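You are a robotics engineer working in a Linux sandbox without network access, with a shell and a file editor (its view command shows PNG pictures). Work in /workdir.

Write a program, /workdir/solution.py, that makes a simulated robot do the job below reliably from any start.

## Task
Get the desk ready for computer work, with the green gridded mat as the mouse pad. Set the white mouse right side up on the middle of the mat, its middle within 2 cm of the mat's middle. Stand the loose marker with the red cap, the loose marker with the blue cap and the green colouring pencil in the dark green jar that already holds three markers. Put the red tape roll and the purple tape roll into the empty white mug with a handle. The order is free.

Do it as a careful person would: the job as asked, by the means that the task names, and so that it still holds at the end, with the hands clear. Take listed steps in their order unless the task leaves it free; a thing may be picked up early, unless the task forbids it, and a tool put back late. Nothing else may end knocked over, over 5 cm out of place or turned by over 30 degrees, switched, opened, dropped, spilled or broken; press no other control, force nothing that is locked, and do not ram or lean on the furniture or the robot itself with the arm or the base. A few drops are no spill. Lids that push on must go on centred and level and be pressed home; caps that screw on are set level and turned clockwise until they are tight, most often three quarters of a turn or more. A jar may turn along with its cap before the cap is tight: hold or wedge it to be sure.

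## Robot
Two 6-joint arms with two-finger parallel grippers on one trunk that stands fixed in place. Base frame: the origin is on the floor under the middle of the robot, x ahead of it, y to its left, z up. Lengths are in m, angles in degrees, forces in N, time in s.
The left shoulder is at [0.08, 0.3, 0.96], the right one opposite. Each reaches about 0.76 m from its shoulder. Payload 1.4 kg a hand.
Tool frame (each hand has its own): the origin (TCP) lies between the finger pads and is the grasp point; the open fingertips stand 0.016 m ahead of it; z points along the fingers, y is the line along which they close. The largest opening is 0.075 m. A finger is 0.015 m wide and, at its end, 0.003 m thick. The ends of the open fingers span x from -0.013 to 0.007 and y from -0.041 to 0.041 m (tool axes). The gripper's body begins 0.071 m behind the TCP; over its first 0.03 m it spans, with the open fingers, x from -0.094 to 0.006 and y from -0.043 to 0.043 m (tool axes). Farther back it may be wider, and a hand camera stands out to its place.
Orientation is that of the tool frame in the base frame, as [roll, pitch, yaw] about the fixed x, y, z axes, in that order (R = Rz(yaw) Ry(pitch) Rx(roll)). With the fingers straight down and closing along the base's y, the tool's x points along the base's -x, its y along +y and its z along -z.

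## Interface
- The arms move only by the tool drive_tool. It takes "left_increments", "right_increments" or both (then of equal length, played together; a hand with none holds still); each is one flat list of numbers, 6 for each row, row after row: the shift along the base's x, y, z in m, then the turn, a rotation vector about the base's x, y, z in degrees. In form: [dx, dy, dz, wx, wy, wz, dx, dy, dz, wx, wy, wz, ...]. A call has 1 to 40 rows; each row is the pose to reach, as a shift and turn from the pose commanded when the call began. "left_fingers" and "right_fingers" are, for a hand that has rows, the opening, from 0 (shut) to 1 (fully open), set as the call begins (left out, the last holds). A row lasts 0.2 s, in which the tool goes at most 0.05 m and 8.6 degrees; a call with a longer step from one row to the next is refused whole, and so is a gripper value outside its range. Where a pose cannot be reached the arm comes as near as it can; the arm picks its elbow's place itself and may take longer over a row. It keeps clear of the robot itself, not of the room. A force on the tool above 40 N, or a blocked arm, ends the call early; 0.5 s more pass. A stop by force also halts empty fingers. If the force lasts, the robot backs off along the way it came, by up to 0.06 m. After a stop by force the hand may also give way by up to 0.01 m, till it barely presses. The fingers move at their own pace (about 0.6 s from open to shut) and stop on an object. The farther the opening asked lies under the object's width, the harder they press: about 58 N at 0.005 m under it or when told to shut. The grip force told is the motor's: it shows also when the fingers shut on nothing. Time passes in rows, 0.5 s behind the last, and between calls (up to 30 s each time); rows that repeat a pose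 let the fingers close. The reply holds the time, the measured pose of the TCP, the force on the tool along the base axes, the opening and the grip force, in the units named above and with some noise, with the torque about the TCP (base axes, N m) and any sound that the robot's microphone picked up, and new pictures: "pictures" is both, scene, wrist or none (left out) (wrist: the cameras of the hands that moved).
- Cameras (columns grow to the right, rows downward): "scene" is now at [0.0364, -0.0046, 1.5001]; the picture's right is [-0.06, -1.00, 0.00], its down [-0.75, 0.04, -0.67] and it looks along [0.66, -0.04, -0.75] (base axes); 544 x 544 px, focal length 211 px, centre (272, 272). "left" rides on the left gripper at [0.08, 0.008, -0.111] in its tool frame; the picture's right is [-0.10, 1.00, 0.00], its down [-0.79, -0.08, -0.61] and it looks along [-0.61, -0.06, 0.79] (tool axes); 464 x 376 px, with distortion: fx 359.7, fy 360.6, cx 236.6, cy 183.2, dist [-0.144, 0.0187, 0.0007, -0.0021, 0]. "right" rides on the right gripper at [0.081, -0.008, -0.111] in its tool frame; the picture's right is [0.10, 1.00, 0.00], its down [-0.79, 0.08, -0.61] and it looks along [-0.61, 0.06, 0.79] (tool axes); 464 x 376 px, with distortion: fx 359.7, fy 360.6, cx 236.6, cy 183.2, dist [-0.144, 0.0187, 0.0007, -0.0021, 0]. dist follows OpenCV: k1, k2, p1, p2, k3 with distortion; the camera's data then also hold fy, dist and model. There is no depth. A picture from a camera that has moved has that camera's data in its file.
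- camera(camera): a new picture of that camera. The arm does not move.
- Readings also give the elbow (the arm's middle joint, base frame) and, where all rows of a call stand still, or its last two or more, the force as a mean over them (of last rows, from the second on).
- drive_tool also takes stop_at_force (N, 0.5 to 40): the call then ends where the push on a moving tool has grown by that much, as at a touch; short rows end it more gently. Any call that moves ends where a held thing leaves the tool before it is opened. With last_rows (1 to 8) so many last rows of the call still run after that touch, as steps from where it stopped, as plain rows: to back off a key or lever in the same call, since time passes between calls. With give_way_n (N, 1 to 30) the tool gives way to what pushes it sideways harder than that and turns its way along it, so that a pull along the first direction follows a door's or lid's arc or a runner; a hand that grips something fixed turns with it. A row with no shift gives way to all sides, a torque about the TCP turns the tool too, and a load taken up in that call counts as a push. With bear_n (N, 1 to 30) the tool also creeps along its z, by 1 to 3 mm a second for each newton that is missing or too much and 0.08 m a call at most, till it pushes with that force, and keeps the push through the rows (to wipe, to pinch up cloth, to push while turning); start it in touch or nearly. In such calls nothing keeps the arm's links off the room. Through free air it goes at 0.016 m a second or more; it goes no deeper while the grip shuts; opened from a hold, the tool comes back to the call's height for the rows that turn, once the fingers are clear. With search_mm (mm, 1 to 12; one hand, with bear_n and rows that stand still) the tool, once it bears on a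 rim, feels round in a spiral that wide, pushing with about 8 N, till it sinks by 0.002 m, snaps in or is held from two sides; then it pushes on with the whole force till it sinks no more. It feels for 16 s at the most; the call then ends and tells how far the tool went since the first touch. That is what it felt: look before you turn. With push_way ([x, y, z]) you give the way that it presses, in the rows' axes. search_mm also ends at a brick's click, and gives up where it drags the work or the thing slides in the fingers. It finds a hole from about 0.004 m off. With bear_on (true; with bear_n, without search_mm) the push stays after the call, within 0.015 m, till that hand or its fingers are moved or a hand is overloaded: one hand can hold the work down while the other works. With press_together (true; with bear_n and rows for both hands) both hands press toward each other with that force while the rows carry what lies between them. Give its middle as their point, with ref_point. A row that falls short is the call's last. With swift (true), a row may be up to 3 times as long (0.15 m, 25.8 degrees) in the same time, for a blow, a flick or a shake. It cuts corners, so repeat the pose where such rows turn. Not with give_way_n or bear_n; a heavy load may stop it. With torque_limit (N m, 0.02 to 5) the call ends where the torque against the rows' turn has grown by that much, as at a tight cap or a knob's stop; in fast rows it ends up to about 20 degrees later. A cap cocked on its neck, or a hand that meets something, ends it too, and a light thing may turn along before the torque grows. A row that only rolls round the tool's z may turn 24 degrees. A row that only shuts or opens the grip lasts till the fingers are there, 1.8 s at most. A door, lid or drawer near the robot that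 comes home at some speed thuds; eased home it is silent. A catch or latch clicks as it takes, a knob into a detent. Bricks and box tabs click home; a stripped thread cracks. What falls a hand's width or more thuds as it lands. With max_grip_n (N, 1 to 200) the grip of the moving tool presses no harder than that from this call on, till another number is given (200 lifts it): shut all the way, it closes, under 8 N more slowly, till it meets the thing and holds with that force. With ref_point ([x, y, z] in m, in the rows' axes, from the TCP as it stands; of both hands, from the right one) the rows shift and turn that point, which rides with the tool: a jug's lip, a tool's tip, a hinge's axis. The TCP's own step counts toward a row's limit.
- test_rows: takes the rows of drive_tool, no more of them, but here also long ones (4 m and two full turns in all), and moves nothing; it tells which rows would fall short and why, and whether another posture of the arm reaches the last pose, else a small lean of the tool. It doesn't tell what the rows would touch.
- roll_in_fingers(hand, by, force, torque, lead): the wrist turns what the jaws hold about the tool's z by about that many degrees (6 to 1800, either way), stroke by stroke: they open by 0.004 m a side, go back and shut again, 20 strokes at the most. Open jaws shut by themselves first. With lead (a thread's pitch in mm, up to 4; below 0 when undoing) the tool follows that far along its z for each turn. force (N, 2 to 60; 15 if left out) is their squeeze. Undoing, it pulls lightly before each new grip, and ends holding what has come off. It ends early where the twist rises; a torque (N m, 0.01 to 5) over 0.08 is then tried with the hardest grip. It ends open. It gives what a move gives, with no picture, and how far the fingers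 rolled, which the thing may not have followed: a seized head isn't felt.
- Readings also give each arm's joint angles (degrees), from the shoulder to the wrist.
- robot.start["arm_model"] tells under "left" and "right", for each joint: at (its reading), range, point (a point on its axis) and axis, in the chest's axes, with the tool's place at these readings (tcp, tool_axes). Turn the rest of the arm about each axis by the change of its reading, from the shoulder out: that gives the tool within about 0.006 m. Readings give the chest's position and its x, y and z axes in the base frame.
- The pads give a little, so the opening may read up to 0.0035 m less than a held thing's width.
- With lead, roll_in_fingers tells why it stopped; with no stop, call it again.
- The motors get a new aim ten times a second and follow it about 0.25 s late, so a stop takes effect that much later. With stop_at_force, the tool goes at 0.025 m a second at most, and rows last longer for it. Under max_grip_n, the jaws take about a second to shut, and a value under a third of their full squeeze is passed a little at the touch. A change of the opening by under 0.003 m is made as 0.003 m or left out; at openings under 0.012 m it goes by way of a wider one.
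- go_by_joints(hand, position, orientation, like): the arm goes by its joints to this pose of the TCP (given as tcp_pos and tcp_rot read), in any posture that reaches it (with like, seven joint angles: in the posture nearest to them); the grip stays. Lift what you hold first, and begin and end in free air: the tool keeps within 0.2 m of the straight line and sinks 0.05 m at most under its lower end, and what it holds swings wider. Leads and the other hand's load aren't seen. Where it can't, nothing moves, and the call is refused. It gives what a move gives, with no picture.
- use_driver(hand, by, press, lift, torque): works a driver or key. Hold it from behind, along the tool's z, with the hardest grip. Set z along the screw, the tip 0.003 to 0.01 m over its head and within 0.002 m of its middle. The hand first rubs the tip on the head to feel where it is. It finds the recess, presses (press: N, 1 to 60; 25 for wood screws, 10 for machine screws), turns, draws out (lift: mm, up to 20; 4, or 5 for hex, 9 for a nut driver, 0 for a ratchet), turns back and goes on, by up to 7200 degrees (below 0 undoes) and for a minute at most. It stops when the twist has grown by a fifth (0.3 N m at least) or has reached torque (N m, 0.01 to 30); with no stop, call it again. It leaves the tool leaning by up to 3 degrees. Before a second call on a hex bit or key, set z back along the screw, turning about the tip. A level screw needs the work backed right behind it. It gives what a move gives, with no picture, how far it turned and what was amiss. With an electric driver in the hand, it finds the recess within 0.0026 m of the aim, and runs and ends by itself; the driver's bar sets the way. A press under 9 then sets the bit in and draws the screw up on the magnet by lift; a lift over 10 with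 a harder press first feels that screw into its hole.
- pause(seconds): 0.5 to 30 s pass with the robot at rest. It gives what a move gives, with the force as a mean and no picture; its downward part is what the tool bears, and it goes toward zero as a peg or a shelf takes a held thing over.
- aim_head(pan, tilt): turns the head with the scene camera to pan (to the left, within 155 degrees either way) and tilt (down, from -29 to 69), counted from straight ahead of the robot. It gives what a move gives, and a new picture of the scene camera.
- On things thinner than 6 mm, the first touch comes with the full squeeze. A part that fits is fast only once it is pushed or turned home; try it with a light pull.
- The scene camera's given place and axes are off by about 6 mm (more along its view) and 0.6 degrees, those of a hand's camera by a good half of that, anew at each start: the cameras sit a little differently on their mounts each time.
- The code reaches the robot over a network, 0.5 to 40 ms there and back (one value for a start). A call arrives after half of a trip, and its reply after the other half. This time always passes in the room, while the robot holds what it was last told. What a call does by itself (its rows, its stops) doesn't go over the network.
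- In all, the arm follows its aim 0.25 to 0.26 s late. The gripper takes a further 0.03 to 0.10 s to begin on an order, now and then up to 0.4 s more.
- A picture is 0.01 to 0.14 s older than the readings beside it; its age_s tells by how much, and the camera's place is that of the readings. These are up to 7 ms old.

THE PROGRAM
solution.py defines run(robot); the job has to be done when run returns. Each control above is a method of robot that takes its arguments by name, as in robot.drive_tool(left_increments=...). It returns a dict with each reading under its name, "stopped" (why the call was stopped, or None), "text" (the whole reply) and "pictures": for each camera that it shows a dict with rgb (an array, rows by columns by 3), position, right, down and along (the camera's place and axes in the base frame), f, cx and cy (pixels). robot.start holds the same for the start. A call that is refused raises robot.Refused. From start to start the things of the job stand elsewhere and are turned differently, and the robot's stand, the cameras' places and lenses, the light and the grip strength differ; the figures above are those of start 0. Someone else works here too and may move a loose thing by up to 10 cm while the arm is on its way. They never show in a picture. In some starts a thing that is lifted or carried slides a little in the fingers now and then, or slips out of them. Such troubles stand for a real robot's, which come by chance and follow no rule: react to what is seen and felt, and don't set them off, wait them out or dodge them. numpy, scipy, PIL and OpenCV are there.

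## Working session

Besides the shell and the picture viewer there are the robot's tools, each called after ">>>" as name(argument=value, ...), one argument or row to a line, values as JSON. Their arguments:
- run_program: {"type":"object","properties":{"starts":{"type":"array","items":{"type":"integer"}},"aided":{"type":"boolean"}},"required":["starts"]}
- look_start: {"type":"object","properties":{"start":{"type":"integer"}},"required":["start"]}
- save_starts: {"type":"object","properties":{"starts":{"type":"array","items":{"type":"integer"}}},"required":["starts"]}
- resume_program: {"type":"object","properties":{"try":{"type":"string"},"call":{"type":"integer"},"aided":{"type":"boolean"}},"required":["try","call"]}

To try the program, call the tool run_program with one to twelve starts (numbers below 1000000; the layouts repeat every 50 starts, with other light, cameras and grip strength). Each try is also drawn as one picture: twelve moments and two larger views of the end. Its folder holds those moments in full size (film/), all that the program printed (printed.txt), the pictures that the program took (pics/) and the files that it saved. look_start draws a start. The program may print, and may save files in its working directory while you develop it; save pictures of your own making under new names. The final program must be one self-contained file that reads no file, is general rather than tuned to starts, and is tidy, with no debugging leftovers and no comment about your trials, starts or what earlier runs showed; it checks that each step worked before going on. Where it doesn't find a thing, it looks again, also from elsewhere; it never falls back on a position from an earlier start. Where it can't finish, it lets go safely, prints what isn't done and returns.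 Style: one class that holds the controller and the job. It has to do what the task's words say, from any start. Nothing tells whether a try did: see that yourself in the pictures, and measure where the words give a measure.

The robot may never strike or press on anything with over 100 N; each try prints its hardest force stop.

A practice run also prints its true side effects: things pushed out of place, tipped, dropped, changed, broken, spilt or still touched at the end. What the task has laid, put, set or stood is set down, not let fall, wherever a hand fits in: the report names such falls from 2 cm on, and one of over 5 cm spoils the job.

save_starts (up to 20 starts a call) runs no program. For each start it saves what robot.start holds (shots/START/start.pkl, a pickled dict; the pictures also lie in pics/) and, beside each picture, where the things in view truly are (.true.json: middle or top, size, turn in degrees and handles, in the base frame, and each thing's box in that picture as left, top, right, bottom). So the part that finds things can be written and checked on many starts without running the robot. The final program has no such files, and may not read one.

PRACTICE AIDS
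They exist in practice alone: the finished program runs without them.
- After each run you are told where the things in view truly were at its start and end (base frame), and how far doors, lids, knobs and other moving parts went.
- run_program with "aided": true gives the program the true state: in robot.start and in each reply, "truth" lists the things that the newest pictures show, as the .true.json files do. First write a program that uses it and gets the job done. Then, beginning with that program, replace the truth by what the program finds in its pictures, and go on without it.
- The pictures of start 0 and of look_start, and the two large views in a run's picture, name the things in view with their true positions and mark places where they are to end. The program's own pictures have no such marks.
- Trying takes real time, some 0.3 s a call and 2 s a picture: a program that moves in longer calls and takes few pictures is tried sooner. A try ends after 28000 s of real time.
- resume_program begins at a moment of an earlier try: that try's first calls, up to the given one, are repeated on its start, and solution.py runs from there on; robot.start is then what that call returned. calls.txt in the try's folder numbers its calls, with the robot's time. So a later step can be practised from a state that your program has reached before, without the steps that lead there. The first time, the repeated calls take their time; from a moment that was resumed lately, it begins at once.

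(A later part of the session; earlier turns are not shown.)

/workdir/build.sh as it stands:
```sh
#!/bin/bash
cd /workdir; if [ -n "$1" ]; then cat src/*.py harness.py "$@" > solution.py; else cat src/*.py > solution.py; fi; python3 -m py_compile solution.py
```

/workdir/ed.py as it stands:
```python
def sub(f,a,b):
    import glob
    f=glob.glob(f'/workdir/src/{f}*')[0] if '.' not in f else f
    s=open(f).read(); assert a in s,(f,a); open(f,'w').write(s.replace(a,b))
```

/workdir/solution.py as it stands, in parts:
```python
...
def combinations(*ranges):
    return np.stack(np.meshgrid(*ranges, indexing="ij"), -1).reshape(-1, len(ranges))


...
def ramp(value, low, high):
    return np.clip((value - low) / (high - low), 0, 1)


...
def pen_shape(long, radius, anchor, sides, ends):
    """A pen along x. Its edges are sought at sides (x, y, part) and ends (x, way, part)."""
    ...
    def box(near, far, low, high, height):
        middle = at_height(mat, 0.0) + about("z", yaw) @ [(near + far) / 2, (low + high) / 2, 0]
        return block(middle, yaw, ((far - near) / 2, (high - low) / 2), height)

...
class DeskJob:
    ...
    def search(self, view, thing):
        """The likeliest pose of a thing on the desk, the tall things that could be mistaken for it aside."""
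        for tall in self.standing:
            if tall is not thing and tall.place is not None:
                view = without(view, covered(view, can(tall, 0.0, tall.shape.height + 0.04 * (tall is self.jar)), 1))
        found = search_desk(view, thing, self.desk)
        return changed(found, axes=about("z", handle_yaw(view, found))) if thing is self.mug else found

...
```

>>> run_program(
  starts=[18,68,218,226,123],
  aided=true,
)

```text
start 18: the program ran to its end; ended at 208 s after 98 calls; force stops 0; side effects: none; picture: runs/020_start18/film.png
truly, at the start (base frame, m): wireless mouse middle [0.527, 0.184, 0.766], turned -85.0 degrees; craft mat middle [0.53, -0.01, 0.751], turned 90.0 degrees; paint marker middle [0.407, -0.147, 0.756], turned 101.0 degrees; marker jar middle [0.733, 0.035, 0.8], turned -116.0 degrees; paint marker middle [0.48, -0.23, 0.756], turned 90.0 degrees; colouring pencil middle [0.53, -0.229, 0.753], turned 90.0 degrees; washi tape roll middle [0.47, -0.1, 0.759], turned 90.0 degrees; blank mug middle [0.61, -0.181, 0.797], turned 90.0 degrees; washi tape roll middle [0.735, 0.123, 0.757], turned -80.0 degrees; printer copy key middle [0.395, -0.405, 0.868], slid to -0.0 (shut 0.0, open 0.002); printer test page key middle [0.435, -0.405, 0.868], slid to -0.0 (shut 0.0, open 0.002); printer ink door middle [0.37, -0.41, 0.795], turned to 0.0 degrees (shut 0.0, open 70.0); keyboard enter key middle [0.487, 0.29, 0.763], slid to -0.0 (shut 0.0, open 0.002); keyboard l key middle [0.487, 0.355, 0.763], slid to -0.0 (shut 0.0, open 0.002); keyboard m key middle [0.463, 0.4, 0.763], slid to -0.0 (shut 0.0, open 0.002); keyboard p key middle [0.51, 0.336, 0.763], slid to -0.0 (shut 0.0, open 0.002)
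truly, at the end (base frame, m): wireless mouse middle [0.527, 0.184, 0.766], turned -85.0 degrees; craft mat middle [0.53, -0.01, 0.751], turned 90.0 degrees; paint marker middle [0.407, -0.147, 0.756], turned 101.0 degrees; marker jar middle [0.733, 0.035, 0.8], turned -116.0 degrees; paint marker middle [0.48, -0.23, 0.756], turned 90.0 degrees; colouring pencil middle [0.53, -0.229, 0.753], turned 90.0 degrees; washi tape roll middle [0.47, -0.1, 0.759], turned 90.0 degrees; blank mug middle [0.61, -0.181, 0.797], turned 90.0 degrees; washi tape roll middle [0.619, -0.206, 0.763], turned 23.0 degrees; printer copy key middle [0.395, -0.405, 0.868], slid to -0.0 (shut 0.0, open 0.002); printer test page key middle [0.435, -0.405, 0.868], slid to -0.0 (shut 0.0, open 0.002); printer ink door middle [0.37, -0.41, 0.795], turned to 0.0 degrees (shut 0.0, open 70.0); printer lid middle [0.481, -0.608, 0.875], turned to -0.0 degrees (shut 0.0, open 85.0); keyboard space key middle [0.44, 0.455, 0.763], slid to -0.0 (shut 0.0, open 0.002); keyboard v key middle [0.463, 0.479, 0.763], slid to -0.0 (shut 0.0, open 0.002); keyboard b key middle [0.463, 0.453, 0.763], slid to -0.0 (shut 0.0, open 0.002)
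truly, parts that move: printer copy key slides from 0 (shut) to 2 (open) mm: -0 at the start, -0 to -0 on the way, -0 at the end; printer test page key slides from 0 (shut) to 2 (open) mm: -0 at the start, -0 to -0 on the way, -0 at the end; printer ink door turns from 0 (shut) to 70 (open) degrees: 0 at the start, 0 to 0 on the way, 0 at the end; keyboard enter key slides from 0 (shut) to 2 (open) mm: -0 at the start, -0 to -0 on the way, -0 at the end; keyboard l key slides from 0 (shut) to 2 (open) mm: -0 at the start, -0 to -0 on the way, -0 at the end; keyboard m key slides from 0 (shut) to 2 (open) mm: -0 at the start, -0 to -0 on the way, -0 at the end; keyboard p key slides from 0 (shut) to 2 (open) mm: -0 at the start, -0 to -0 on the way, -0 at the end; keyboard k key slides from 0 (shut) to 2 (open) mm: -0 at the start, -0 to -0 on the way, -0 at the end
solution.py:1802: RuntimeWarning: invalid value encountered in arccos
  p,R,c,o=_rg(shape,_); short=np.arange(len(c))%2==1; lean=np.degrees(np.arccos(-R[:,2,2]))
Not done: red tape roll, marker with the red cap, marker with the blue cap, green pencil, white mouse.

start 68: the program ran to its end; ended at 218 s after 107 calls; force stops 0; side effects: none; picture: runs/020_start68/film.png
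truly, at the start (base frame, m): wireless mouse middle [0.527, 0.184, 0.766], turned -85.0 degrees; craft mat middle [0.53, -0.01, 0.751], turned 90.0 degrees; paint marker middle [0.407, -0.147, 0.756], turned 101.0 degrees; marker jar middle [0.733, 0.035, 0.8], turned -116.0 degrees; paint marker middle [0.48, -0.23, 0.756], turned 90.0 degrees; colouring pencil middle [0.53, -0.229, 0.753], turned 90.0 degrees; washi tape roll middle [0.47, -0.1, 0.759], turned 90.0 degrees; blank mug middle [0.61, -0.181, 0.797], turned 90.0 degrees; washi tape roll middle [0.735, 0.123, 0.757], turned -80.0 degrees; printer copy key middle [0.395, -0.405, 0.868], slid to -0.0 (shut 0.0, open 0.002); printer test page key middle [0.435, -0.405, 0.868], slid to -0.0 (shut 0.0, open 0.002); printer ink door middle [0.37, -0.41, 0.795], turned to 0.0 degrees (shut 0.0, open 70.0); keyboard enter key middle [0.487, 0.29, 0.763], slid to -0.0 (shut 0.0, open 0.002); keyboard l key middle [0.487, 0.355, 0.763], slid to -0.0 (shut 0.0, open 0.002); keyboard m key middle [0.463, 0.4, 0.763], slid to -0.0 (shut 0.0, open 0.002); keyboard p key middle [0.51, 0.336, 0.763], slid to -0.0 (shut 0.0, open 0.002)
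truly, at the end (base frame, m): wireless mouse middle [0.527, 0.184, 0.766], turned -85.0 degrees; craft mat middle [0.53, -0.01, 0.751], turned 90.0 degrees; paint marker middle [0.407, -0.147, 0.756], turned 101.0 degrees; marker jar middle [0.733, 0.035, 0.8], turned -116.0 degrees; paint marker middle [0.48, -0.23, 0.756], turned 90.0 degrees; colouring pencil middle [0.53, -0.229, 0.753], turned 90.0 degrees; washi tape roll middle [0.47, -0.1, 0.759], turned 90.0 degrees; blank mug middle [0.61, -0.181, 0.797], turned 90.0 degrees; washi tape roll middle [0.622, -0.2, 0.763], turned 83.0 degrees; printer copy key middle [0.395, -0.405, 0.868], slid to -0.0 (shut 0.0, open 0.002); printer test page key middle [0.435, -0.405, 0.868], slid to -0.0 (shut 0.0, open 0.002); printer ink door middle [0.37, -0.41, 0.795], turned to 0.0 degrees (shut 0.0, open 70.0); printer lid middle [0.481, -0.608, 0.875], turned to -0.0 degrees (shut 0.0, open 85.0); keyboard space key middle [0.44, 0.455, 0.763], slid to -0.0 (shut 0.0, open 0.002); keyboard b key middle [0.463, 0.453, 0.763], slid to -0.0 (shut 0.0, open 0.002); keyboard v key middle [0.463, 0.479, 0.763], slid to -0.0 (shut 0.0, open 0.002)
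truly, parts that move: printer copy key slides from 0 (shut) to 2 (open) mm: -0 at the start, -0 to -0 on the way, -0 at the end; printer test page key slides from 0 (shut) to 2 (open) mm: -0 at the start, -0 to -0 on the way, -0 at the end; printer ink door turns from 0 (shut) to 70 (open) degrees: 0 at the start, 0 to 0 on the way, 0 at the end; keyboard enter key slides from 0 (shut) to 2 (open) mm: -0 at the start, -0 to -0 on the way, -0 at the end; keyboard l key slides from 0 (shut) to 2 (open) mm: -0 at the start, -0 to -0 on the way, -0 at the end; keyboard m key slides from 0 (shut) to 2 (open) mm: -0 at the start, -0 to -0 on the way, -0 at the end; keyboard p key slides from 0 (shut) to 2 (open) mm: -0 at the start, -0 to -0 on the way, -0 at the end; keyboard k key slides from 0 (shut) to 2 (open) mm: -0 at the start, -0 to -0 on the way, -0 at the end
solution.py:1802: RuntimeWarning: invalid value encountered in arccos
  p,R,c,o=_rg(shape,_); short=np.arange(len(c))%2==1; lean=np.degrees(np.arccos(-R[:,2,2]))
Not done: red tape roll, marker with the red cap, marker with the blue cap, green pencil, white mouse.

start 218: the program ran to its end; ended at 215 s after 107 calls; force stops 0; side effects: none; picture: runs/020_start218/film.png
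truly, at the start (base frame, m): wireless mouse middle [0.527, 0.184, 0.766], turned -85.0 degrees; craft mat middle [0.53, -0.01, 0.751], turned 90.0 degrees; paint marker middle [0.407, -0.147, 0.756], turned 101.0 degrees; marker jar middle [0.733, 0.035, 0.8], turned -116.0 degrees; paint marker middle [0.48, -0.23, 0.756], turned 90.0 degrees; colouring pencil middle [0.53, -0.229, 0.753], turned 90.0 degrees; washi tape roll middle [0.47, -0.1, 0.759], turned 90.0 degrees; blank mug middle [0.61, -0.181, 0.797], turned 90.0 degrees; washi tape roll middle [0.735, 0.123, 0.757], turned -80.0 degrees; printer copy key middle [0.395, -0.405, 0.868], slid to -0.0 (shut 0.0, open 0.002); printer test page key middle [0.435, -0.405, 0.868], slid to -0.0 (shut 0.0, open 0.002); printer ink door middle [0.37, -0.41, 0.795], turned to 0.0 degrees (shut 0.0, open 70.0); keyboard enter key middle [0.487, 0.29, 0.763], slid to -0.0 (shut 0.0, open 0.002); keyboard l key middle [0.487, 0.355, 0.763], slid to -0.0 (shut 0.0, open 0.002); keyboard p key middle [0.51, 0.336, 0.763], slid to -0.0 (shut 0.0, open 0.002); keyboard m key middle [0.463, 0.4, 0.763], slid to -0.0 (shut 0.0, open 0.002)
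truly, at the end (base frame, m): wireless mouse middle [0.527, 0.184, 0.766], turned -85.0 degrees; craft mat middle [0.53, -0.01, 0.751], turned 90.0 degrees; paint marker middle [0.407, -0.147, 0.756], turned 101.0 degrees; marker jar middle [0.733, 0.035, 0.8], turned -116.0 degrees; paint marker middle [0.48, -0.23, 0.756], turned 90.0 degrees; colouring pencil middle [0.53, -0.229, 0.753], turned 90.0 degrees; washi tape roll middle [0.47, -0.1, 0.759], turned 90.0 degrees; blank mug middle [0.606, -0.241, 0.797], turned 91.0 degrees; washi tape roll middle [0.615, -0.255, 0.763], turned -99.0 degrees; printer copy key middle [0.395, -0.405, 0.868], slid to -0.0 (shut 0.0, open 0.002); printer test page key middle [0.435, -0.405, 0.868], slid to -0.0 (shut 0.0, open 0.002); printer ink door middle [0.37, -0.41, 0.795], turned to 0.0 degrees (shut 0.0, open 70.0); printer lid middle [0.481, -0.608, 0.875], turned to -0.0 degrees (shut 0.0, open 85.0); keyboard space key middle [0.44, 0.455, 0.763], slid to -0.0 (shut 0.0, open 0.002); keyboard b key middle [0.463, 0.453, 0.763], slid to -0.0 (shut 0.0, open 0.002); keyboard v key middle [0.463, 0.479, 0.763], slid to -0.0 (shut 0.0, open 0.002)
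truly, parts that move: printer copy key slides from 0 (shut) to 2 (open) mm: -0 at the start, -0 to -0 on the way, -0 at the end; printer test page key slides from 0 (shut) to 2 (open) mm: -0 at the start, -0 to -0 on the way, -0 at the end; printer ink door turns from 0 (shut) to 70 (open) degrees: 0 at the start, 0 to 0 on the way, 0 at the end; keyboard enter key slides from 0 (shut) to 2 (open) mm: -0 at the start, -0 to -0 on the way, -0 at the end; keyboard l key slides from 0 (shut) to 2 (open) mm: -0 at the start, -0 to -0 on the way, -0 at the end; keyboard p key slides from 0 (shut) to 2 (open) mm: -0 at the start, -0 to -0 on the way, -0 at the end; keyboard m key slides from 0 (shut) to 2 (open) mm: -0 at the start, -0 to -0 on the way, -0 at the end; printer lid turns from 0 (shut) to 85 (open) degrees: -0 at the start, -0 to -0 on the way, -0 at the end
solution.py:1802: RuntimeWarning: invalid value encountered in arccos
  p,R,c,o=_rg(shape,_); short=np.arange(len(c))%2==1; lean=np.degrees(np.arccos(-R[:,2,2]))
Not done: red tape roll, marker with the red cap, marker with the blue cap, green pencil, white mouse.

start 226: the program ran to its end; ended at 222 s after 109 calls; force stops 0; side effects: none; picture: runs/020_start226/film.png
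truly, at the start (base frame, m): wireless mouse middle [0.499, 0.174, 0.766], turned -85.0 degrees; craft mat middle [0.53, -0.01, 0.751], turned 90.0 degrees; paint marker middle [0.412, -0.169, 0.756], turned -89.0 degrees; marker jar middle [0.709, 0.066, 0.8], turned -150.0 degrees; paint marker middle [0.48, -0.23, 0.756], turned 90.0 degrees; colouring pencil middle [0.53, -0.229, 0.753], turned 90.0 degrees; washi tape roll middle [0.47, -0.1, 0.759], turned 90.0 degrees; blank mug middle [0.602, -0.222, 0.797], turned -83.0 degrees; washi tape roll middle [0.733, 0.2, 0.757], turned -67.0 degrees; printer copy key middle [0.395, -0.405, 0.868], slid to -0.0 (shut 0.0, open 0.002); printer test page key middle [0.435, -0.405, 0.868], slid to -0.0 (shut 0.0, open 0.002); printer ink door middle [0.37, -0.41, 0.795], turned to 0.0 degrees (shut 0.0, open 70.0); keyboard enter key middle [0.487, 0.29, 0.763], slid to -0.0 (shut 0.0, open 0.002); keyboard l key middle [0.487, 0.355, 0.763], slid to -0.0 (shut 0.0, open 0.002); keyboard m key middle [0.463, 0.4, 0.763], slid to -0.0 (shut 0.0, open 0.002); keyboard p key middle [0.51, 0.336, 0.763], slid to -0.0 (shut 0.0, open 0.002)
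truly, at the end (base frame, m): wireless mouse middle [0.499, 0.174, 0.766], turned -85.0 degrees; craft mat middle [0.53, -0.01, 0.751], turned 90.0 degrees; paint marker middle [0.412, -0.169, 0.756], turned -89.0 degrees; marker jar middle [0.709, 0.066, 0.8], turned -150.0 degrees; paint marker middle [0.48, -0.23, 0.756], turned 90.0 degrees; colouring pencil middle [0.53, -0.229, 0.753], turned 90.0 degrees; washi tape roll middle [0.47, -0.1, 0.759], turned 90.0 degrees; blank mug middle [0.603, -0.223, 0.797], turned -83.0 degrees; washi tape roll middle [0.602, -0.211, 0.763], turned 40.0 degrees; printer copy key middle [0.395, -0.405, 0.868], slid to -0.0 (shut 0.0, open 0.002); printer test page key middle [0.435, -0.405, 0.868], slid to -0.0 (shut 0.0, open 0.002); printer ink door middle [0.37, -0.41, 0.795], turned to 0.0 degrees (shut 0.0, open 70.0); printer lid middle [0.481, -0.608, 0.875], turned to -0.0 degrees (shut 0.0, open 85.0); keyboard space key middle [0.44, 0.455, 0.763], slid to -0.0 (shut 0.0, open 0.002); keyboard v key middle [0.463, 0.479, 0.763], slid to -0.0 (shut 0.0, open 0.002); keyboard b key middle [0.463, 0.453, 0.763], slid to -0.0 (shut 0.0, open 0.002)
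truly, parts that move: printer copy key slides from 0 (shut) to 2 (open) mm: -0 at the start, -0 to -0 on the way, -0 at the end; printer test page key slides from 0 (shut) to 2 (open) mm: -0 at the start, -0 to -0 on the way, -0 at the end; printer ink door turns from 0 (shut) to 70 (open) degrees: 0 at the start, 0 to 0 on the way, 0 at the end; keyboard enter key slides from 0 (shut) to 2 (open) mm: -0 at the start, -0 to -0 on the way, -0 at the end; keyboard l key slides from 0 (shut) to 2 (open) mm: -0 at the start, -0 to -0 on the way, -0 at the end; keyboard m key slides from 0 (shut) to 2 (open) mm: -0 at the start, -0 to -0 on the way, -0 at the end; keyboard p key slides from 0 (shut) to 2 (open) mm: -0 at the start, -0 to -0 on the way, -0 at the end; keyboard k key slides from 0 (shut) to 2 (open) mm: -0 at the start, -0 to -0 on the way, -0 at the end
solution.py:1802: RuntimeWarning: invalid value encountered in arccos
  p,R,c,o=_rg(shape,_); short=np.arange(len(c))%2==1; lean=np.degrees(np.arccos(-R[:,2,2]))
Not done: red tape roll, marker with the red cap, marker with the blue cap, green pencil, white mouse.

start 123: the program ran to its end; ended at 214 s after 104 calls; force stops 0; side effects: none; picture: runs/020_start123/film.png
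truly, at the start (base frame, m): wireless mouse middle [0.598, 0.226, 0.766], turned -85.0 degrees; craft mat middle [0.53, 0.04, 0.751], turned 90.0 degrees; paint marker middle [0.4, -0.163, 0.756], turned -91.0 degrees; marker jar middle [0.708, 0.058, 0.8], turned -124.0 degrees; paint marker middle [0.449, -0.179, 0.756], turned 99.0 degrees; colouring pencil middle [0.547, -0.189, 0.753], turned -93.0 degrees; washi tape roll middle [0.47, -0.05, 0.759], turned 90.0 degrees; blank mug middle [0.61, -0.131, 0.797], turned 90.0 degrees; washi tape roll middle [0.728, 0.194, 0.757], turned -60.0 degrees; printer copy key middle [0.395, -0.355, 0.868], slid to -0.0 (shut 0.0, open 0.002); printer ink door middle [0.37, -0.36, 0.795], turned to 0.0 degrees (shut 0.0, open 70.0); printer test page key middle [0.435, -0.355, 0.868], slid to -0.0 (shut 0.0, open 0.002); keyboard enter key middle [0.487, 0.34, 0.763], slid to -0.0 (shut 0.0, open 0.002); keyboard l key middle [0.487, 0.405, 0.763], slid to -0.0 (shut 0.0, open 0.002); keyboard delete key middle [0.534, 0.335, 0.763], slid to -0.0 (shut 0.0, open 0.002); keyboard k key middle [0.487, 0.431, 0.763], slid to -0.0 (shut 0.0, open 0.002)
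truly, at the end (base frame, m): wireless mouse middle [0.598, 0.226, 0.766], turned -85.0 degrees; craft mat middle [0.53, 0.04, 0.751], turned 90.0 degrees; paint marker middle [0.4, -0.163, 0.756], turned -91.0 degrees; marker jar middle [0.708, 0.058, 0.8], turned -124.0 degrees; paint marker middle [0.449, -0.179, 0.756], turned 99.0 degrees; colouring pencil middle [0.547, -0.189, 0.753], turned -93.0 degrees; washi tape roll middle [0.47, -0.05, 0.759], turned 90.0 degrees; blank mug middle [0.61, -0.131, 0.797], turned 90.0 degrees; washi tape roll middle [0.617, -0.15, 0.763], turned -116.0 degrees; printer copy key middle [0.395, -0.355, 0.868], slid to -0.0 (shut 0.0, open 0.002); printer test page key middle [0.435, -0.355, 0.868], slid to -0.0 (shut 0.0, open 0.002); printer lid middle [0.481, -0.558, 0.875], turned to -0.0 degrees (shut 0.0, open 85.0); printer ink door middle [0.37, -0.36, 0.795], turned to 0.0 degrees (shut 0.0, open 70.0); keyboard space key middle [0.44, 0.505, 0.763], slid to -0.0 (shut 0.0, open 0.002); printer middle [0.522, -0.525, 0.835], turned -90.0 degrees; keyboard v key middle [0.463, 0.529, 0.763], slid to -0.0 (shut 0.0, open 0.002)
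truly, parts that move: printer copy key slides from 0 (shut) to 2 (open) mm: -0 at the start, -0 to -0 on the way, -0 at the end; printer ink door turns from 0 (shut) to 70 (open) degrees: 0 at the start, 0 to 0 on the way, 0 at the end; printer test page key slides from 0 (shut) to 2 (open) mm: -0 at the start, -0 to -0 on the way, -0 at the end; keyboard enter key slides from 0 (shut) to 2 (open) mm: -0 at the start, -0 to -0 on the way, -0 at the end; keyboard l key slides from 0 (shut) to 2 (open) mm: -0 at the start, -0 to -0 on the way, -0 at the end; keyboard delete key slides from 0 (shut) to 2 (open) mm: -0 at the start, -0 to -0 on the way, -0 at the end; keyboard k key slides from 0 (shut) to 2 (open) mm: -0 at the start, -0 to -0 on the way, -0 at the end; printer lid turns from 0 (shut) to 85 (open) degrees: -0 at the start, -0 to -0 on the way, -0 at the end
solution.py:1802: RuntimeWarning: invalid value encountered in arccos
  p,R,c,o=_rg(shape,_); short=np.arange(len(c))%2==1; lean=np.degrees(np.arccos(-R[:,2,2]))
Not done: red tape roll, marker with the red cap, marker with the blue cap, green pencil, white mouse.
```

```bash
cd /workdir; for r in runs/020_*; do grep -A4 "plan purple tape roll left" $r/dbg.txt | cut -c1-120; done; grep -n "def stroke_costs" -A8 src/c_space.py >/dev/null; cat src/b_calibration.py
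```

```text
[55]  plan purple tape roll left cost 17.7 relay right 13s z [ 0.7   0.4  -0.59]
[57]    near le tape roll 0.93 shift [0 0 0] 0.0deg err [0 1 0]
[64]   grip 0.000 -> 0.0061 [712 202 778] [-3.8, 0.8, 1.9]
[71]   lower left [2 0 1] [-2.7, 2.2, 1.8]
[72]   grip 0.028 -> 0.0281 [472  61 781] [-2.9, 1.7, 1.6]
[55]  plan purple tape roll left cost 15.5 relay right 9s z [ 0.8  -0.14 -0.59]
[57]    near le tape roll 0.90 shift [ 2 -2  0] 0.0deg err [ 1 -1  0]
[61]   grip 0.000 -> 0.0057 [724 108 782] [-3.2, 0.5, 1.5]
[69]   lower left [ 1 -1  4] [-1.9, 2.6, 1.6]
[70]   grip 0.028 -> 0.0277 [472 -30 785] [-1.4, 1.7, 0.7]
[55]  plan purple tape roll left cost 14.7 relay right 13s z [ 0.8  -0.14 -0.59]
[57]    near le tape roll 0.99 shift [3 0 0] 0.0deg err [1 1 0]
[63]   grip 0.000 -> 0.0059 [723 109 777] [0.6, 0.0, 0.4]
[72]   lower left [ 0 -1  1] [-3.5, 6.0, 1.5]
[73]   grip 0.028 -> 0.0281 [471 -30 779] [-0.2, -0.9, 0.3]
[55]  plan purple tape roll left cost 14.2 relay right 11s z [ 0.8  -0.14 -0.59]
[57]    near le tape roll 1.02 shift [0 3 0] 0.0deg err [0 2 0]
[64]   grip 0.000 -> 0.0061 [718 188 777] [-3.4, 1.8, 2.0]
[72]   lower left [0 0 2] [-0.8, 3.8, 3.0]
[73]   grip 0.028 -> 0.0282 [471 -31 776] [1.3, -1.2, 1.3]
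[55]  plan purple tape roll left cost 16.0 relay right 8s z [ 0.8  -0.14 -0.59]
[57]    near le tape roll 0.94 shift [ 3 -1  0] 0.0deg err [1 0 0]
[64]   grip 0.000 -> 0.0062 [725 111 779] [-0.7, 0.1, 1.0]
[74]   lower left [ 0 -2  2] [-1.9, 4.2, 1.7]
[75]   grip 0.028 -> 0.0282 [474 -30 782] [0.4, -0.1, 0.9]
# ---------------------------------------------------------------- calibration

def mat_colour(rgb):
    r, g, b = np.moveaxis(rgb + 4.0, -1, 0)
    return ramp(r / g, 0.8, 0.65) * ramp(b / r, 0.85, 1.05) * ramp(b / g, 1.0, 0.9)


def find_mat(view):
    """Rough middle and turn of the mat in a head picture, or None."""
    cell, reach = 0.005, 0.9
    ticks = np.arange(-reach, reach + cell / 2, cell)
    ground = at_height(combinations(ticks, ticks), MAT_TOP).reshape(len(ticks), len(ticks), 3)
    green = sample(mat_colour(blur(view.rgb, 0.8)), project(view, ground))
    rough = ground.reshape(-1, 3)[np.argmax(blur(green, 0.06 / cell))]
    ticks = np.arange(-0.26, 0.26, cell)
    patch = at_height(combinations(ticks, ticks), 0.0).reshape(len(ticks), len(ticks), 3)
    size = np.round(2 * MAT_HALF / cell).astype(int)
    best = (0.0, None)
    for yaw in np.radians(np.arange(0, 180, 2)):
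        points = rough + patch @ about("z", yaw).T
        cover = ndimage.uniform_filter(sample(green, (points[..., 1::-1] + reach) / cell), size)
        if cover.max() > best[0]:
            best = (cover.max(), np.r_[points.reshape(-1, 3)[np.argmax(cover), :2], yaw])
    return best[1] if best[0] > 0.6 else None


def mat_border(view, mat):
    """Pixels on the mat's border, with the outward normal (mat axes) of the side of each."""
    normals = np.repeat([[1, 0], [-1, 0], [0, 1], [0, -1]], 40, 0)
    local = (normals + np.tile(np.linspace(-0.92, 0.92, 40), 4)[:, None] * normals[:, ::-1]) * MAT_HALF
    offsets = np.linspace(-0.02, 0.02, 41)

    def pixels(points):
        return project(view, at_height(mat, MAT_TOP) + at_height(points, 0.0) @ about("z", mat[2]).T)

    rgb = sample(view.rgb, pixels(local[:, None] + offsets[:, None] * normals[:, None]))
    green = mat_colour(rgb)
    slope = np.maximum(ndimage.gaussian_filter1d(rgb[..., 0], 2.0, order=1), 0) ** 4 + 1e-9
    clean = (green[:, :8].mean(1) > 0.7) & (green[:, -8:].mean(1) < 0.1) & (slope.max(1) > 5 ** 4)
    shift = slope @ offsets / slope.sum(1)
    return pixels(local + shift[:, None] * normals)[clean], normals[clean]


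def corrected_head(view, error):
    return changed(view, place=view.place + view.axes @ error[:3], axes=view.axes @ turn(error[3:6]))


def fit_mat(views, mat, spread=1.0):
    """Mat (x, y, yaw) and mounting error of the head camera that best explain the views."""
    prior = np.r_[np.r_[0.005, 0.005, 0.01, np.radians([0.5] * 3)] * spread, 0.0007]
    x = np.r_[mat, np.zeros(7)]

    def misfit(x, borders):
        parts = [x[3:]]
        for view, (pixels, normals) in borders:
            points = on_plane(corrected_head(view, x[3:] * prior), pixels, MAT_TOP)
            local = ((points - at_height(x, 0.0)) @ about("z", x[2]))[:, :2]
            gap = ((local * normals).sum(1) - np.abs(normals) @ MAT_HALF - x[9] * prior[6]) / 0.0015
            parts.append(gap / (1 + gap ** 2) ** 0.35)
        return np.concatenate(parts)

    for _ in range(3):
        borders = [(view, mat_border(corrected_head(view, x[3:] * prior), x[:3])) for view in views]
        borders = [border for border in borders if len(border[1][0])]
        x = least_squares(misfit, x, args=(borders,), x_scale="jac").x
    return x[:3], (x[3:] * prior)[:6]


def grid_lines(view):
    """Lines of sight to points on the mat's grid lines, and the normal of each line's plane."""
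    green = (mat_colour(blur(view.rgb, 1.5)) > 0.3).astype(np.uint8)
    green = cv2.erode(cv2.morphologyEx(green, cv2.MORPH_CLOSE, np.ones((5, 5))), np.ones((7, 7))) > 0
    grey = np.log(view.rgb.mean(2) + 10)
    gx, gy, xx, yy, xy = (ndimage.gaussian_filter(grey, 1.3, order=order)
                          for order in ((0, 1), (1, 0), (0, 2), (2, 0), (1, 1)))
    spread = np.hypot((xx - yy) / 2, xy)
    across, along = (xx + yy) / 2 - spread, (xx + yy) / 2 + spread
    normal = level(0.5 * np.arctan2(-2 * xy, yy - xx))[..., :2]
    shift = -(gx * normal[..., 0] + gy * normal[..., 1]) / np.minimum(across, -1e-9)
    ridge = green & (across < -0.012) & (np.abs(along) < -0.3 * across) & (np.abs(shift) < 0.5)
    if ridge.sum() < 300:
        return None
    pixels = np.argwhere(ridge)[:, ::-1] + normal[ridge] * shift[ridge][:, None]
    rays = sight(view, pixels)
    return rays, unit(np.cross(rays, sight(view, pixels + normal[ridge][:, ::-1] * [1, -1])))


def pose_from_grid(view, mat):
    """True place and axes of a hand camera that sees the mat's grid, or None."""
    lines = grid_lines(view)
    if lines is None:
        return None
    rays, planes = lines
    middle, mat_axes = at_height(mat, MAT_TOP), about("z", mat[2])

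    # The two directions of the lines give the turn.
    axes = mat_axes.T @ view.axes
    for scale in (0.15, 0.1, 0.07, 0.05, 0.04, 0.04):
        normals = planes @ axes.T
        runs = np.argmin(np.abs(normals[:, :2]), 1)
        skew = normals[np.arange(len(runs)), runs]
        slope = np.cross(normals, np.eye(3)[runs])
        weighted = slope / (1 + (skew[:, None] / scale) ** 2) ** 2
        axes = turn(-np.linalg.solve(weighted.T @ slope + 0.01 * np.eye(3), weighted.T @ skew)) @ axes
    rays, across = rays[np.abs(skew) < 0.08], 1 - runs[np.abs(skew) < 0.08]

    def phases(place, axes):
        down = rays @ axes.T
        hits = place[:2] - down[:, :2] * place[2] / down[:, 2:] - [0, GRID / 2]
        return np.exp(2j * np.pi * hits[np.arange(len(hits)), across] / GRID)

    def misfit(x):
        return np.angle(phases(x[:3], turn(x[3:]) @ axes))

    # Their spacing gives the height, their phase the place within one square.
    pivot = np.array([0.0, 0.0, 0.14])
    place = mat_axes.T @ (view.place + view.axes @ pivot - middle) - axes @ pivot
    rises = np.arange(-0.025, 0.025, 0.002)
    sums = np.array([phases(place + rise * UP, axes) @ np.eye(2)[across] for rise in rises])
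    best = np.argmax(np.abs(sums).sum(1))
    x = np.r_[place + np.r_[-np.angle(sums[best]) * GRID / (2 * np.pi), rises[best]], 0, 0, 0]
    for scale in (0.5, 0.1):
        x = least_squares(misfit, x, loss="cauchy", f_scale=scale).x
    if np.mean(np.abs(misfit(x)) < 0.2) < 0.65:
        return None

    # The mat's outline tells which square.
    pixels = combinations(np.arange(2, view.rgb.shape[1], 4), np.arange(2, view.rgb.shape[0], 4))
    rgb = sample(blur(view.rgb, 1.5), pixels)
    vote = np.where(mat_colour(rgb) > 0.3, 1.0, -1.0 * (rgb.max(1) > 110))
    hits = on_plane(changed(view, place=x[:3], axes=turn(x[3:]) @ axes), pixels, 0.0)[:, :2]
    squares = max(combinations(range(-2, 3), range(-2, 3)),
                  key=lambda n: vote @ (np.abs(hits + n * GRID) < MAT_HALF).all(1) - 3 * n @ n)
    return middle + mat_axes @ (x[:3] + at_height(squares * GRID, 0.0)), mat_axes @ turn(x[3:]) @ axes


def finger_outline():
    """Points on the edges of the open fingers, and the edges' direction there."""
    share = np.linspace(0.08, 0.92, 6)[:, None, None]
    edges = [edge * [1, side, 1] for edge in FINGER_EDGES for side in (1, -1)]
    points = [(edge[:-1] + share * np.diff(edge, axis=0)).reshape(-1, 3) for edge in edges]
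    ways = [np.tile(unit(np.diff(edge, axis=0)), (len(share), 1)) for edge in edges]
    return np.concatenate(points), np.concatenate(ways)


def eye_shift(arm, rgb):
    """How far the hand camera sits from its given place, going by the open fingers' outline."""
    points, ways = finger_outline()
    view = changed(arm.lens, place=arm.eye, axes=arm.eye_axes)
    normals = unit(project(view, points + 0.001 * ways) - project(view, points))[:, ::-1] * [1, -1]
    green = np.log(rgb[..., 1] + 30)
    shift = np.zeros(3)
    for step, sigma in ((0.0016, 3.0), (0.0005, 1.5), (0.00015, 1.0)):
        slope = np.dstack([ndimage.gaussian_filter(green, sigma, order=order) for order in ((0, 1), (1, 0))])
        trials = shift + combinations(*[np.arange(-7, 8) * step] * 3)
        across = (sample(slope, project(view, points - trials[:, None])) * normals).sum(-1)
        shift = trials[np.argmax(np.sqrt(np.abs(across)).sum(1))]
    return shift


def arm_misfit(arm, sightings, error):
    """Shift and turn by which the camera's aim misses (joint readings, true place, true axes) triples."""
    q, places, axes = (np.array(column) for column in zip(*sightings))
    place, turned = eye_pose(arm, q, error)
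    return np.c_[place - places + (turned - axes) @ [0, 0, 0.2], turn_vector(turned @ axes.transpose(0, 2, 1))]


def fit_arm(arm, sightings, shift=None):
    """The errors of an arm that best explain the sightings and the shift of its camera."""
    def misfit(x):
        error = x * ERROR_SPREAD
        gap = (arm_misfit(arm, sightings, error) / np.repeat([0.0006, 0.002], 3)).ravel()
        parts = [gap / (1 + (gap / 2.5) ** 2) ** 0.35, x]
        if shift is not None:
            parts.append((turn(-error[15:18]) @ (arm.eye + error[12:15]) - arm.eye - shift) / 0.0004)
        return np.concatenate(parts)

    return least_squares(misfit, arm.error / ERROR_SPREAD).x * ERROR_SPREAD
```

```bash
cd /workdir && ./build.sh && wc -l solution.py && python3 - <<'E'
import ast,re,collections
s=open('solution.py').read(); T=ast.parse(s)
names=[n.name for n in ast.walk(T) if isinstance(n,(ast.FunctionDef,ast.ClassDef))]+[t.id for n in T.body if isinstance(n,ast.Assign) for t in n.targets if isinstance(t,ast.Name)]
print('unused',[n for n in names if len(re.findall(r'\b'+n+r'\b',s))<2])
print('classes',[n.name for n in ast.walk(T) if isinstance(n,ast.ClassDef)])
print('long',[(i+1,len(l)) for i,l in enumerate(s.split('\n')) if len(l)>125])
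print([l for l in s.split('\n') if re.search(r'truth|open\(|pickle|print\(|debug|start \d|trial[^s]',l)])
E
sed -n 45,95p src/a_geometry.py; sed -n 205,260p src/a_geometry.py; cp solution.py final_v8.py; cp -r src src_v8
```

```text
1712 solution.py
unused ['run', '__init__']
classes ['DeskJob']
long [(648, 132), (951, 127), (1040, 127), (1568, 126)]
['    for trial in np.arange(0.03, 0.075, 0.002):', '        inside = (turned[fitting, :, 2] < (lowest[fitting] + trial)[:, None])[..., None]', '        depth[fitting], middle[fitting] = trial, centre[fits]', '            print(f"Trouble: {error}.")', '        print("Not done: " + ", ".join(left) + "." if left else "The desk is ready.")']

def unit(v):
    v = np.asarray(v, float)
    return v / np.maximum(np.linalg.norm(v, axis=-1, keepdims=True), 1e-12)


def length(v):
    return np.linalg.norm(v, axis=-1)


def turn(vector):
    """Rotation matrices of rotation vectors."""
    vector = np.asarray(vector, float)
    return Rotation.from_rotvec(vector.reshape(-1, 3).copy()).as_matrix().reshape(vector.shape + (3,))


def turn_vector(matrix):
    return Rotation.from_matrix(matrix).as_rotvec()


def about(axis, angle):
    return turn(np.multiply.outer(angle, np.eye(3)["xyz".index(axis)]))


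def apply(matrix, v):
    return np.einsum("...ij,...j->...i", matrix, v)


def level(angle):
    """Horizontal unit vectors with these headings."""
    return np.stack([np.cos(angle), np.sin(angle), np.zeros(np.shape(angle))], -1)


def heading(v):
    return np.arctan2(v[..., 1], v[..., 0])


def at_height(point, z):
    return np.asarray(point, float)[..., :2] @ np.eye(3)[:2] + np.multiply.outer(z, UP)


def combinations(*ranges):
    return np.stack(np.meshgrid(*ranges, indexing="ij"), -1).reshape(-1, len(ranges))


def tool_axes(azimuth, lean=0.0, side=0.0, roll=0.0):
    """Fingers down, then leant ahead and to the left of an azimuth and rolled."""
    return (about("z", azimuth) @ about("y", -np.asarray(lean)) @ about("x", side)
            @ np.diag([-1.0, 1.0, -1.0]) @ about("z", roll))




def changed(record, **fields):
    return Record(**{**vars(record), **fields})


def from_hand(view, arm, q):
    """A hand camera's view with the pose that it truly has at these joint readings."""
    place, axes = eye_pose(arm, q)
    return changed(view, place=place, axes=axes)


def project(view, points):
    """Pixels (column, row) of points."""
    local = (points - view.place) @ view.axes
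    depth = np.maximum(local[..., 2], 1e-3)
    x, y = local[..., 0] / depth, local[..., 1] / depth
    k1, k2, p1, p2, k3 = view.dist
    r2 = np.minimum(x * x + y * y, 2.0)
    gain = 1 + r2 * (k1 + r2 * (k2 + r2 * k3)) + 2 * np.clip(p1 * y + p2 * x, -0.1, 0.1)
    return np.stack([x * gain + p2 * r2, y * gain + p1 * r2], -1) * view.focus + view.centre


def sight(view, pixels):
    """Lines of sight through pixels, in the camera's own axes."""
    flat = ((np.asarray(pixels, float) - view.centre) / view.focus).reshape(-1, 1, 2)
    flat = cv2.undistortPoints(flat, np.eye(3), view.dist).reshape(-1, 2)
    return np.c_[flat, np.ones(len(flat))]


def on_plane(view, pixels, z):
    rays = sight(view, pixels) @ view.axes.T
    return view.place + rays * (z - view.place[2]) / np.minimum(rays[:, 2:], -1e-6)


def sample(image, pixels, outside=0.0):
    """Interpolated values of a picture of up to four channels."""
    flat = np.reshape(pixels, (-1, 2)).astype(np.float32)
    rows = np.pad(flat, ((0, 1024 - len(flat) % 1024), (0, 0))).reshape(-1, 1024, 2)
    values = cv2.remap(np.asarray(image, np.float32), rows, None, cv2.INTER_LINEAR, borderValue=(outside,) * 4)
    return values.reshape((-1,) + image.shape[2:])[:len(flat)].reshape(pixels.shape[:-1] + image.shape[2:])


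def blur(image, sigma):
    return cv2.GaussianBlur(np.asarray(image, np.float32), (0, 0), sigma)


def ramp(value, low, high):
    return np.clip((value - low) / (high - low), 0, 1)
```

```bash
cd /workdir && awk 'length>120 {print FILENAME":"FNR": "$0}' src/*.py
```

```text
src/d_grasps.py:8:                   sure=0.75 if anchor else 0.6, pinched=2 * radius + np.array([-0.004, 0.004]), released=2 * radius + 0.007,
src/d_grasps.py:15:                   across=across, stations=np.linspace(-0.4, 0.4, int(height / 0.012)) * height, overhang=0.0, tries=4000,
src/d_grasps.py:24: PENCIL = pen_shape(0.158, 0.0035, 0.0, [[x, y, y > 0] for x in np.linspace(-0.068, 0.068, 18) for y in (0.0035, -0.0035)],
src/d_grasps.py:99:     end, skew, lean, side, offset = combinations((0, np.pi), np.radians([-20, -10, 0, 10, 20]), np.radians(np.arange(-10, 51, 7.5)),
src/e_finding.py:17:     glinting_red = ramp(warm + cool, 0.17, 0.25) * ramp(warm, 0.15, 0.21) * ramp(cool, 0.14, 0.08) * ramp(light, 0.0, 0.15)
src/e_finding.py:101:                     for way in (-np.minimum(np.maximum(reach, pixel), thing.shape.thin), np.maximum(reach, 1.5 * pixel)))
src/e_finding.py:133:         parts = [match(view, thing, places[k:k + 4000], axes[k:k + 4000], 0.003 * size) for k in range(0, len(trials), 4000)]
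src/e_finding.py:137:         trials = np.r_[trials[order], trials[random.choice(order, 500)] + size * random.normal(size=(500, len(moves))) @ moves]
src/e_finding.py:200:     out, up = np.array([[0.052, 0.062, 0.071, 0.072, 0.071, 0.062, 0.052], [0.026, 0.028, 0.04, 0.052, 0.064, 0.076, 0.078]])
src/e_finding.py:226:     right = aside[np.argmax(ndimage.uniform_filter1d(seam, 3) * unbroken * ramp(aside, -0.55, -0.15) ** 0.5 * (aside < -0.15))]
src/e_finding.py:243:     furniture = [box(back + 0.02, back + 0.5, -1.0, 1.0, 1.0), box(front - 0.05, back, right - 0.5, right - 0.045, 0.17)]
src/m_job_motion.py:139:         lost = [post(thing.missed_at, thing.shape.radius + FARTHEST_SHIFT, 0.15 if thing is self.jar else thing.shape.height)
src/p_job_handling.py:31:         x, y, yaws = combinations(np.linspace(-0.08, 0.08, 5), np.linspace(-0.06, 0.06, 5), np.arange(24) * np.pi / 12).T
src/p_job_handling.py:35:         awkward = 30 * (ramp(far.max(0), 0.4, 1.4) + ramp(far.min(0), 0.3, -0.2)) + (askew / 0.03) ** 2 + 5 * np.hypot(x, y)
src/p_job_handling.py:157:         """A close view of the vessel before which the hand stands, without that hand's fingers; None if none is to be had."""
```

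```bash
cd /workdir && python3 - <<'E'
from ed import sub
import ast,glob
before=ast.dump(ast.parse(''.join(open(f).read() for f in sorted(glob.glob('src/*.py')))))
sub('d_','''sure=0.75 if anchor else 0.6, pinched=2 * radius + np.array([-0.004, 0.004]), released=2 * radius + 0.007,
                  balls''','''sure=0.75 if anchor else 0.6, pinched=2 * radius + np.array([-0.004, 0.004]),
                  released=2 * radius + 0.007,
                  balls''')
sub('d_','''* height, overhang=0.0, tries=4000,
                  sure=sure, pinched=radius - inner + np.array([-0.005, 0.007]), released=radius - inner + 0.0105,
''','''* height, overhang=0.0,
                  tries=4000, sure=sure, pinched=radius - inner + np.array([-0.005, 0.007]),
                  released=radius - inner + 0.0105,
''')
sub('d_','''PENCIL = pen_shape(0.158, 0.0035, 0.0, [[x''','''PENCIL = pen_shape(0.158, 0.0035, 0.0,
                   [[x''')
sub('d_','''combinations((0, np.pi), np.radians([-20, -10, 0, 10, 20]), np.radians(np.arange(-10, 51, 7.5)),
                                                 np.radians([-10''','''combinations((0, np.pi), np.radians([-20, -10, 0, 10, 20]),
                                                 np.radians(np.arange(-10, 51, 7.5)),
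                                                 np.radians([-10''')
sub('e_','''glinting_red = ramp(warm + cool, 0.17, 0.25) * ramp(warm, 0.15, 0.21) * ramp(cool, 0.14, 0.08) * ramp(light, 0.0, 0.15)''','''glinting_red = (ramp(warm + cool, 0.17, 0.25) * ramp(warm, 0.15, 0.21) * ramp(cool, 0.14, 0.08)
                    * ramp(light, 0.0, 0.15))''')
sub('e_','''thing.shape.thin), np.maximum(reach, 1.5 * pixel)))''','''thing.shape.thin),
                                np.maximum(reach, 1.5 * pixel)))''')
sub('e_','''0.003 * size) for k in''','''0.003 * size)
                 for k in''')
sub('e_','''np.r_[trials[order], trials[random''','''np.r_[trials[order],
                       trials[random''')
sub('e_','''0.062, 0.052], [0.026''','''0.062, 0.052],
                        [0.026''')
sub('e_','''* unbroken * ramp(aside, -0.55, -0.15) ** 0.5 * (aside''','''* unbroken * ramp(aside, -0.55, -0.15) ** 0.5
                            * (aside''')
sub('e_','''-1.0, 1.0, 1.0), box(front''','''-1.0, 1.0, 1.0),
                 box(front''')
sub('m_','''FARTHEST_SHIFT, 0.15 if''','''FARTHEST_SHIFT,
                     0.15 if''')
sub('p_','''np.linspace(-0.06, 0.06, 5), np.arange(24)''','''np.linspace(-0.06, 0.06, 5),
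                                  np.arange(24)''')
sub('p_','''awkward = 30 * (ramp(far.max(0), 0.4, 1.4) + ramp(far.min(0), 0.3, -0.2)) + (askew / 0.03) ** 2 + 5 * np.hypot(x, y)''','''awkward = (30 * (ramp(far.max(0), 0.4, 1.4) + ramp(far.min(0), 0.3, -0.2)) + (askew / 0.03) ** 2
                   + 5 * np.hypot(x, y))''')
after=ast.dump(ast.parse(''.join(open(f).read() for f in sorted(glob.glob('src/*.py')))))
print(before==after)
sub('p_','''A close view of the vessel before which the hand stands, without that hand's fingers; None if none is to be had.''','''A close view of the vessel before which the hand stands, without that hand's fingers, or None.''')
E
./build.sh; awk 'length>120' solution.py | wc -l; cp solution.py final_v8.py; rm -r src_v8; cp -r src src_v8
```

```text
True
0
```

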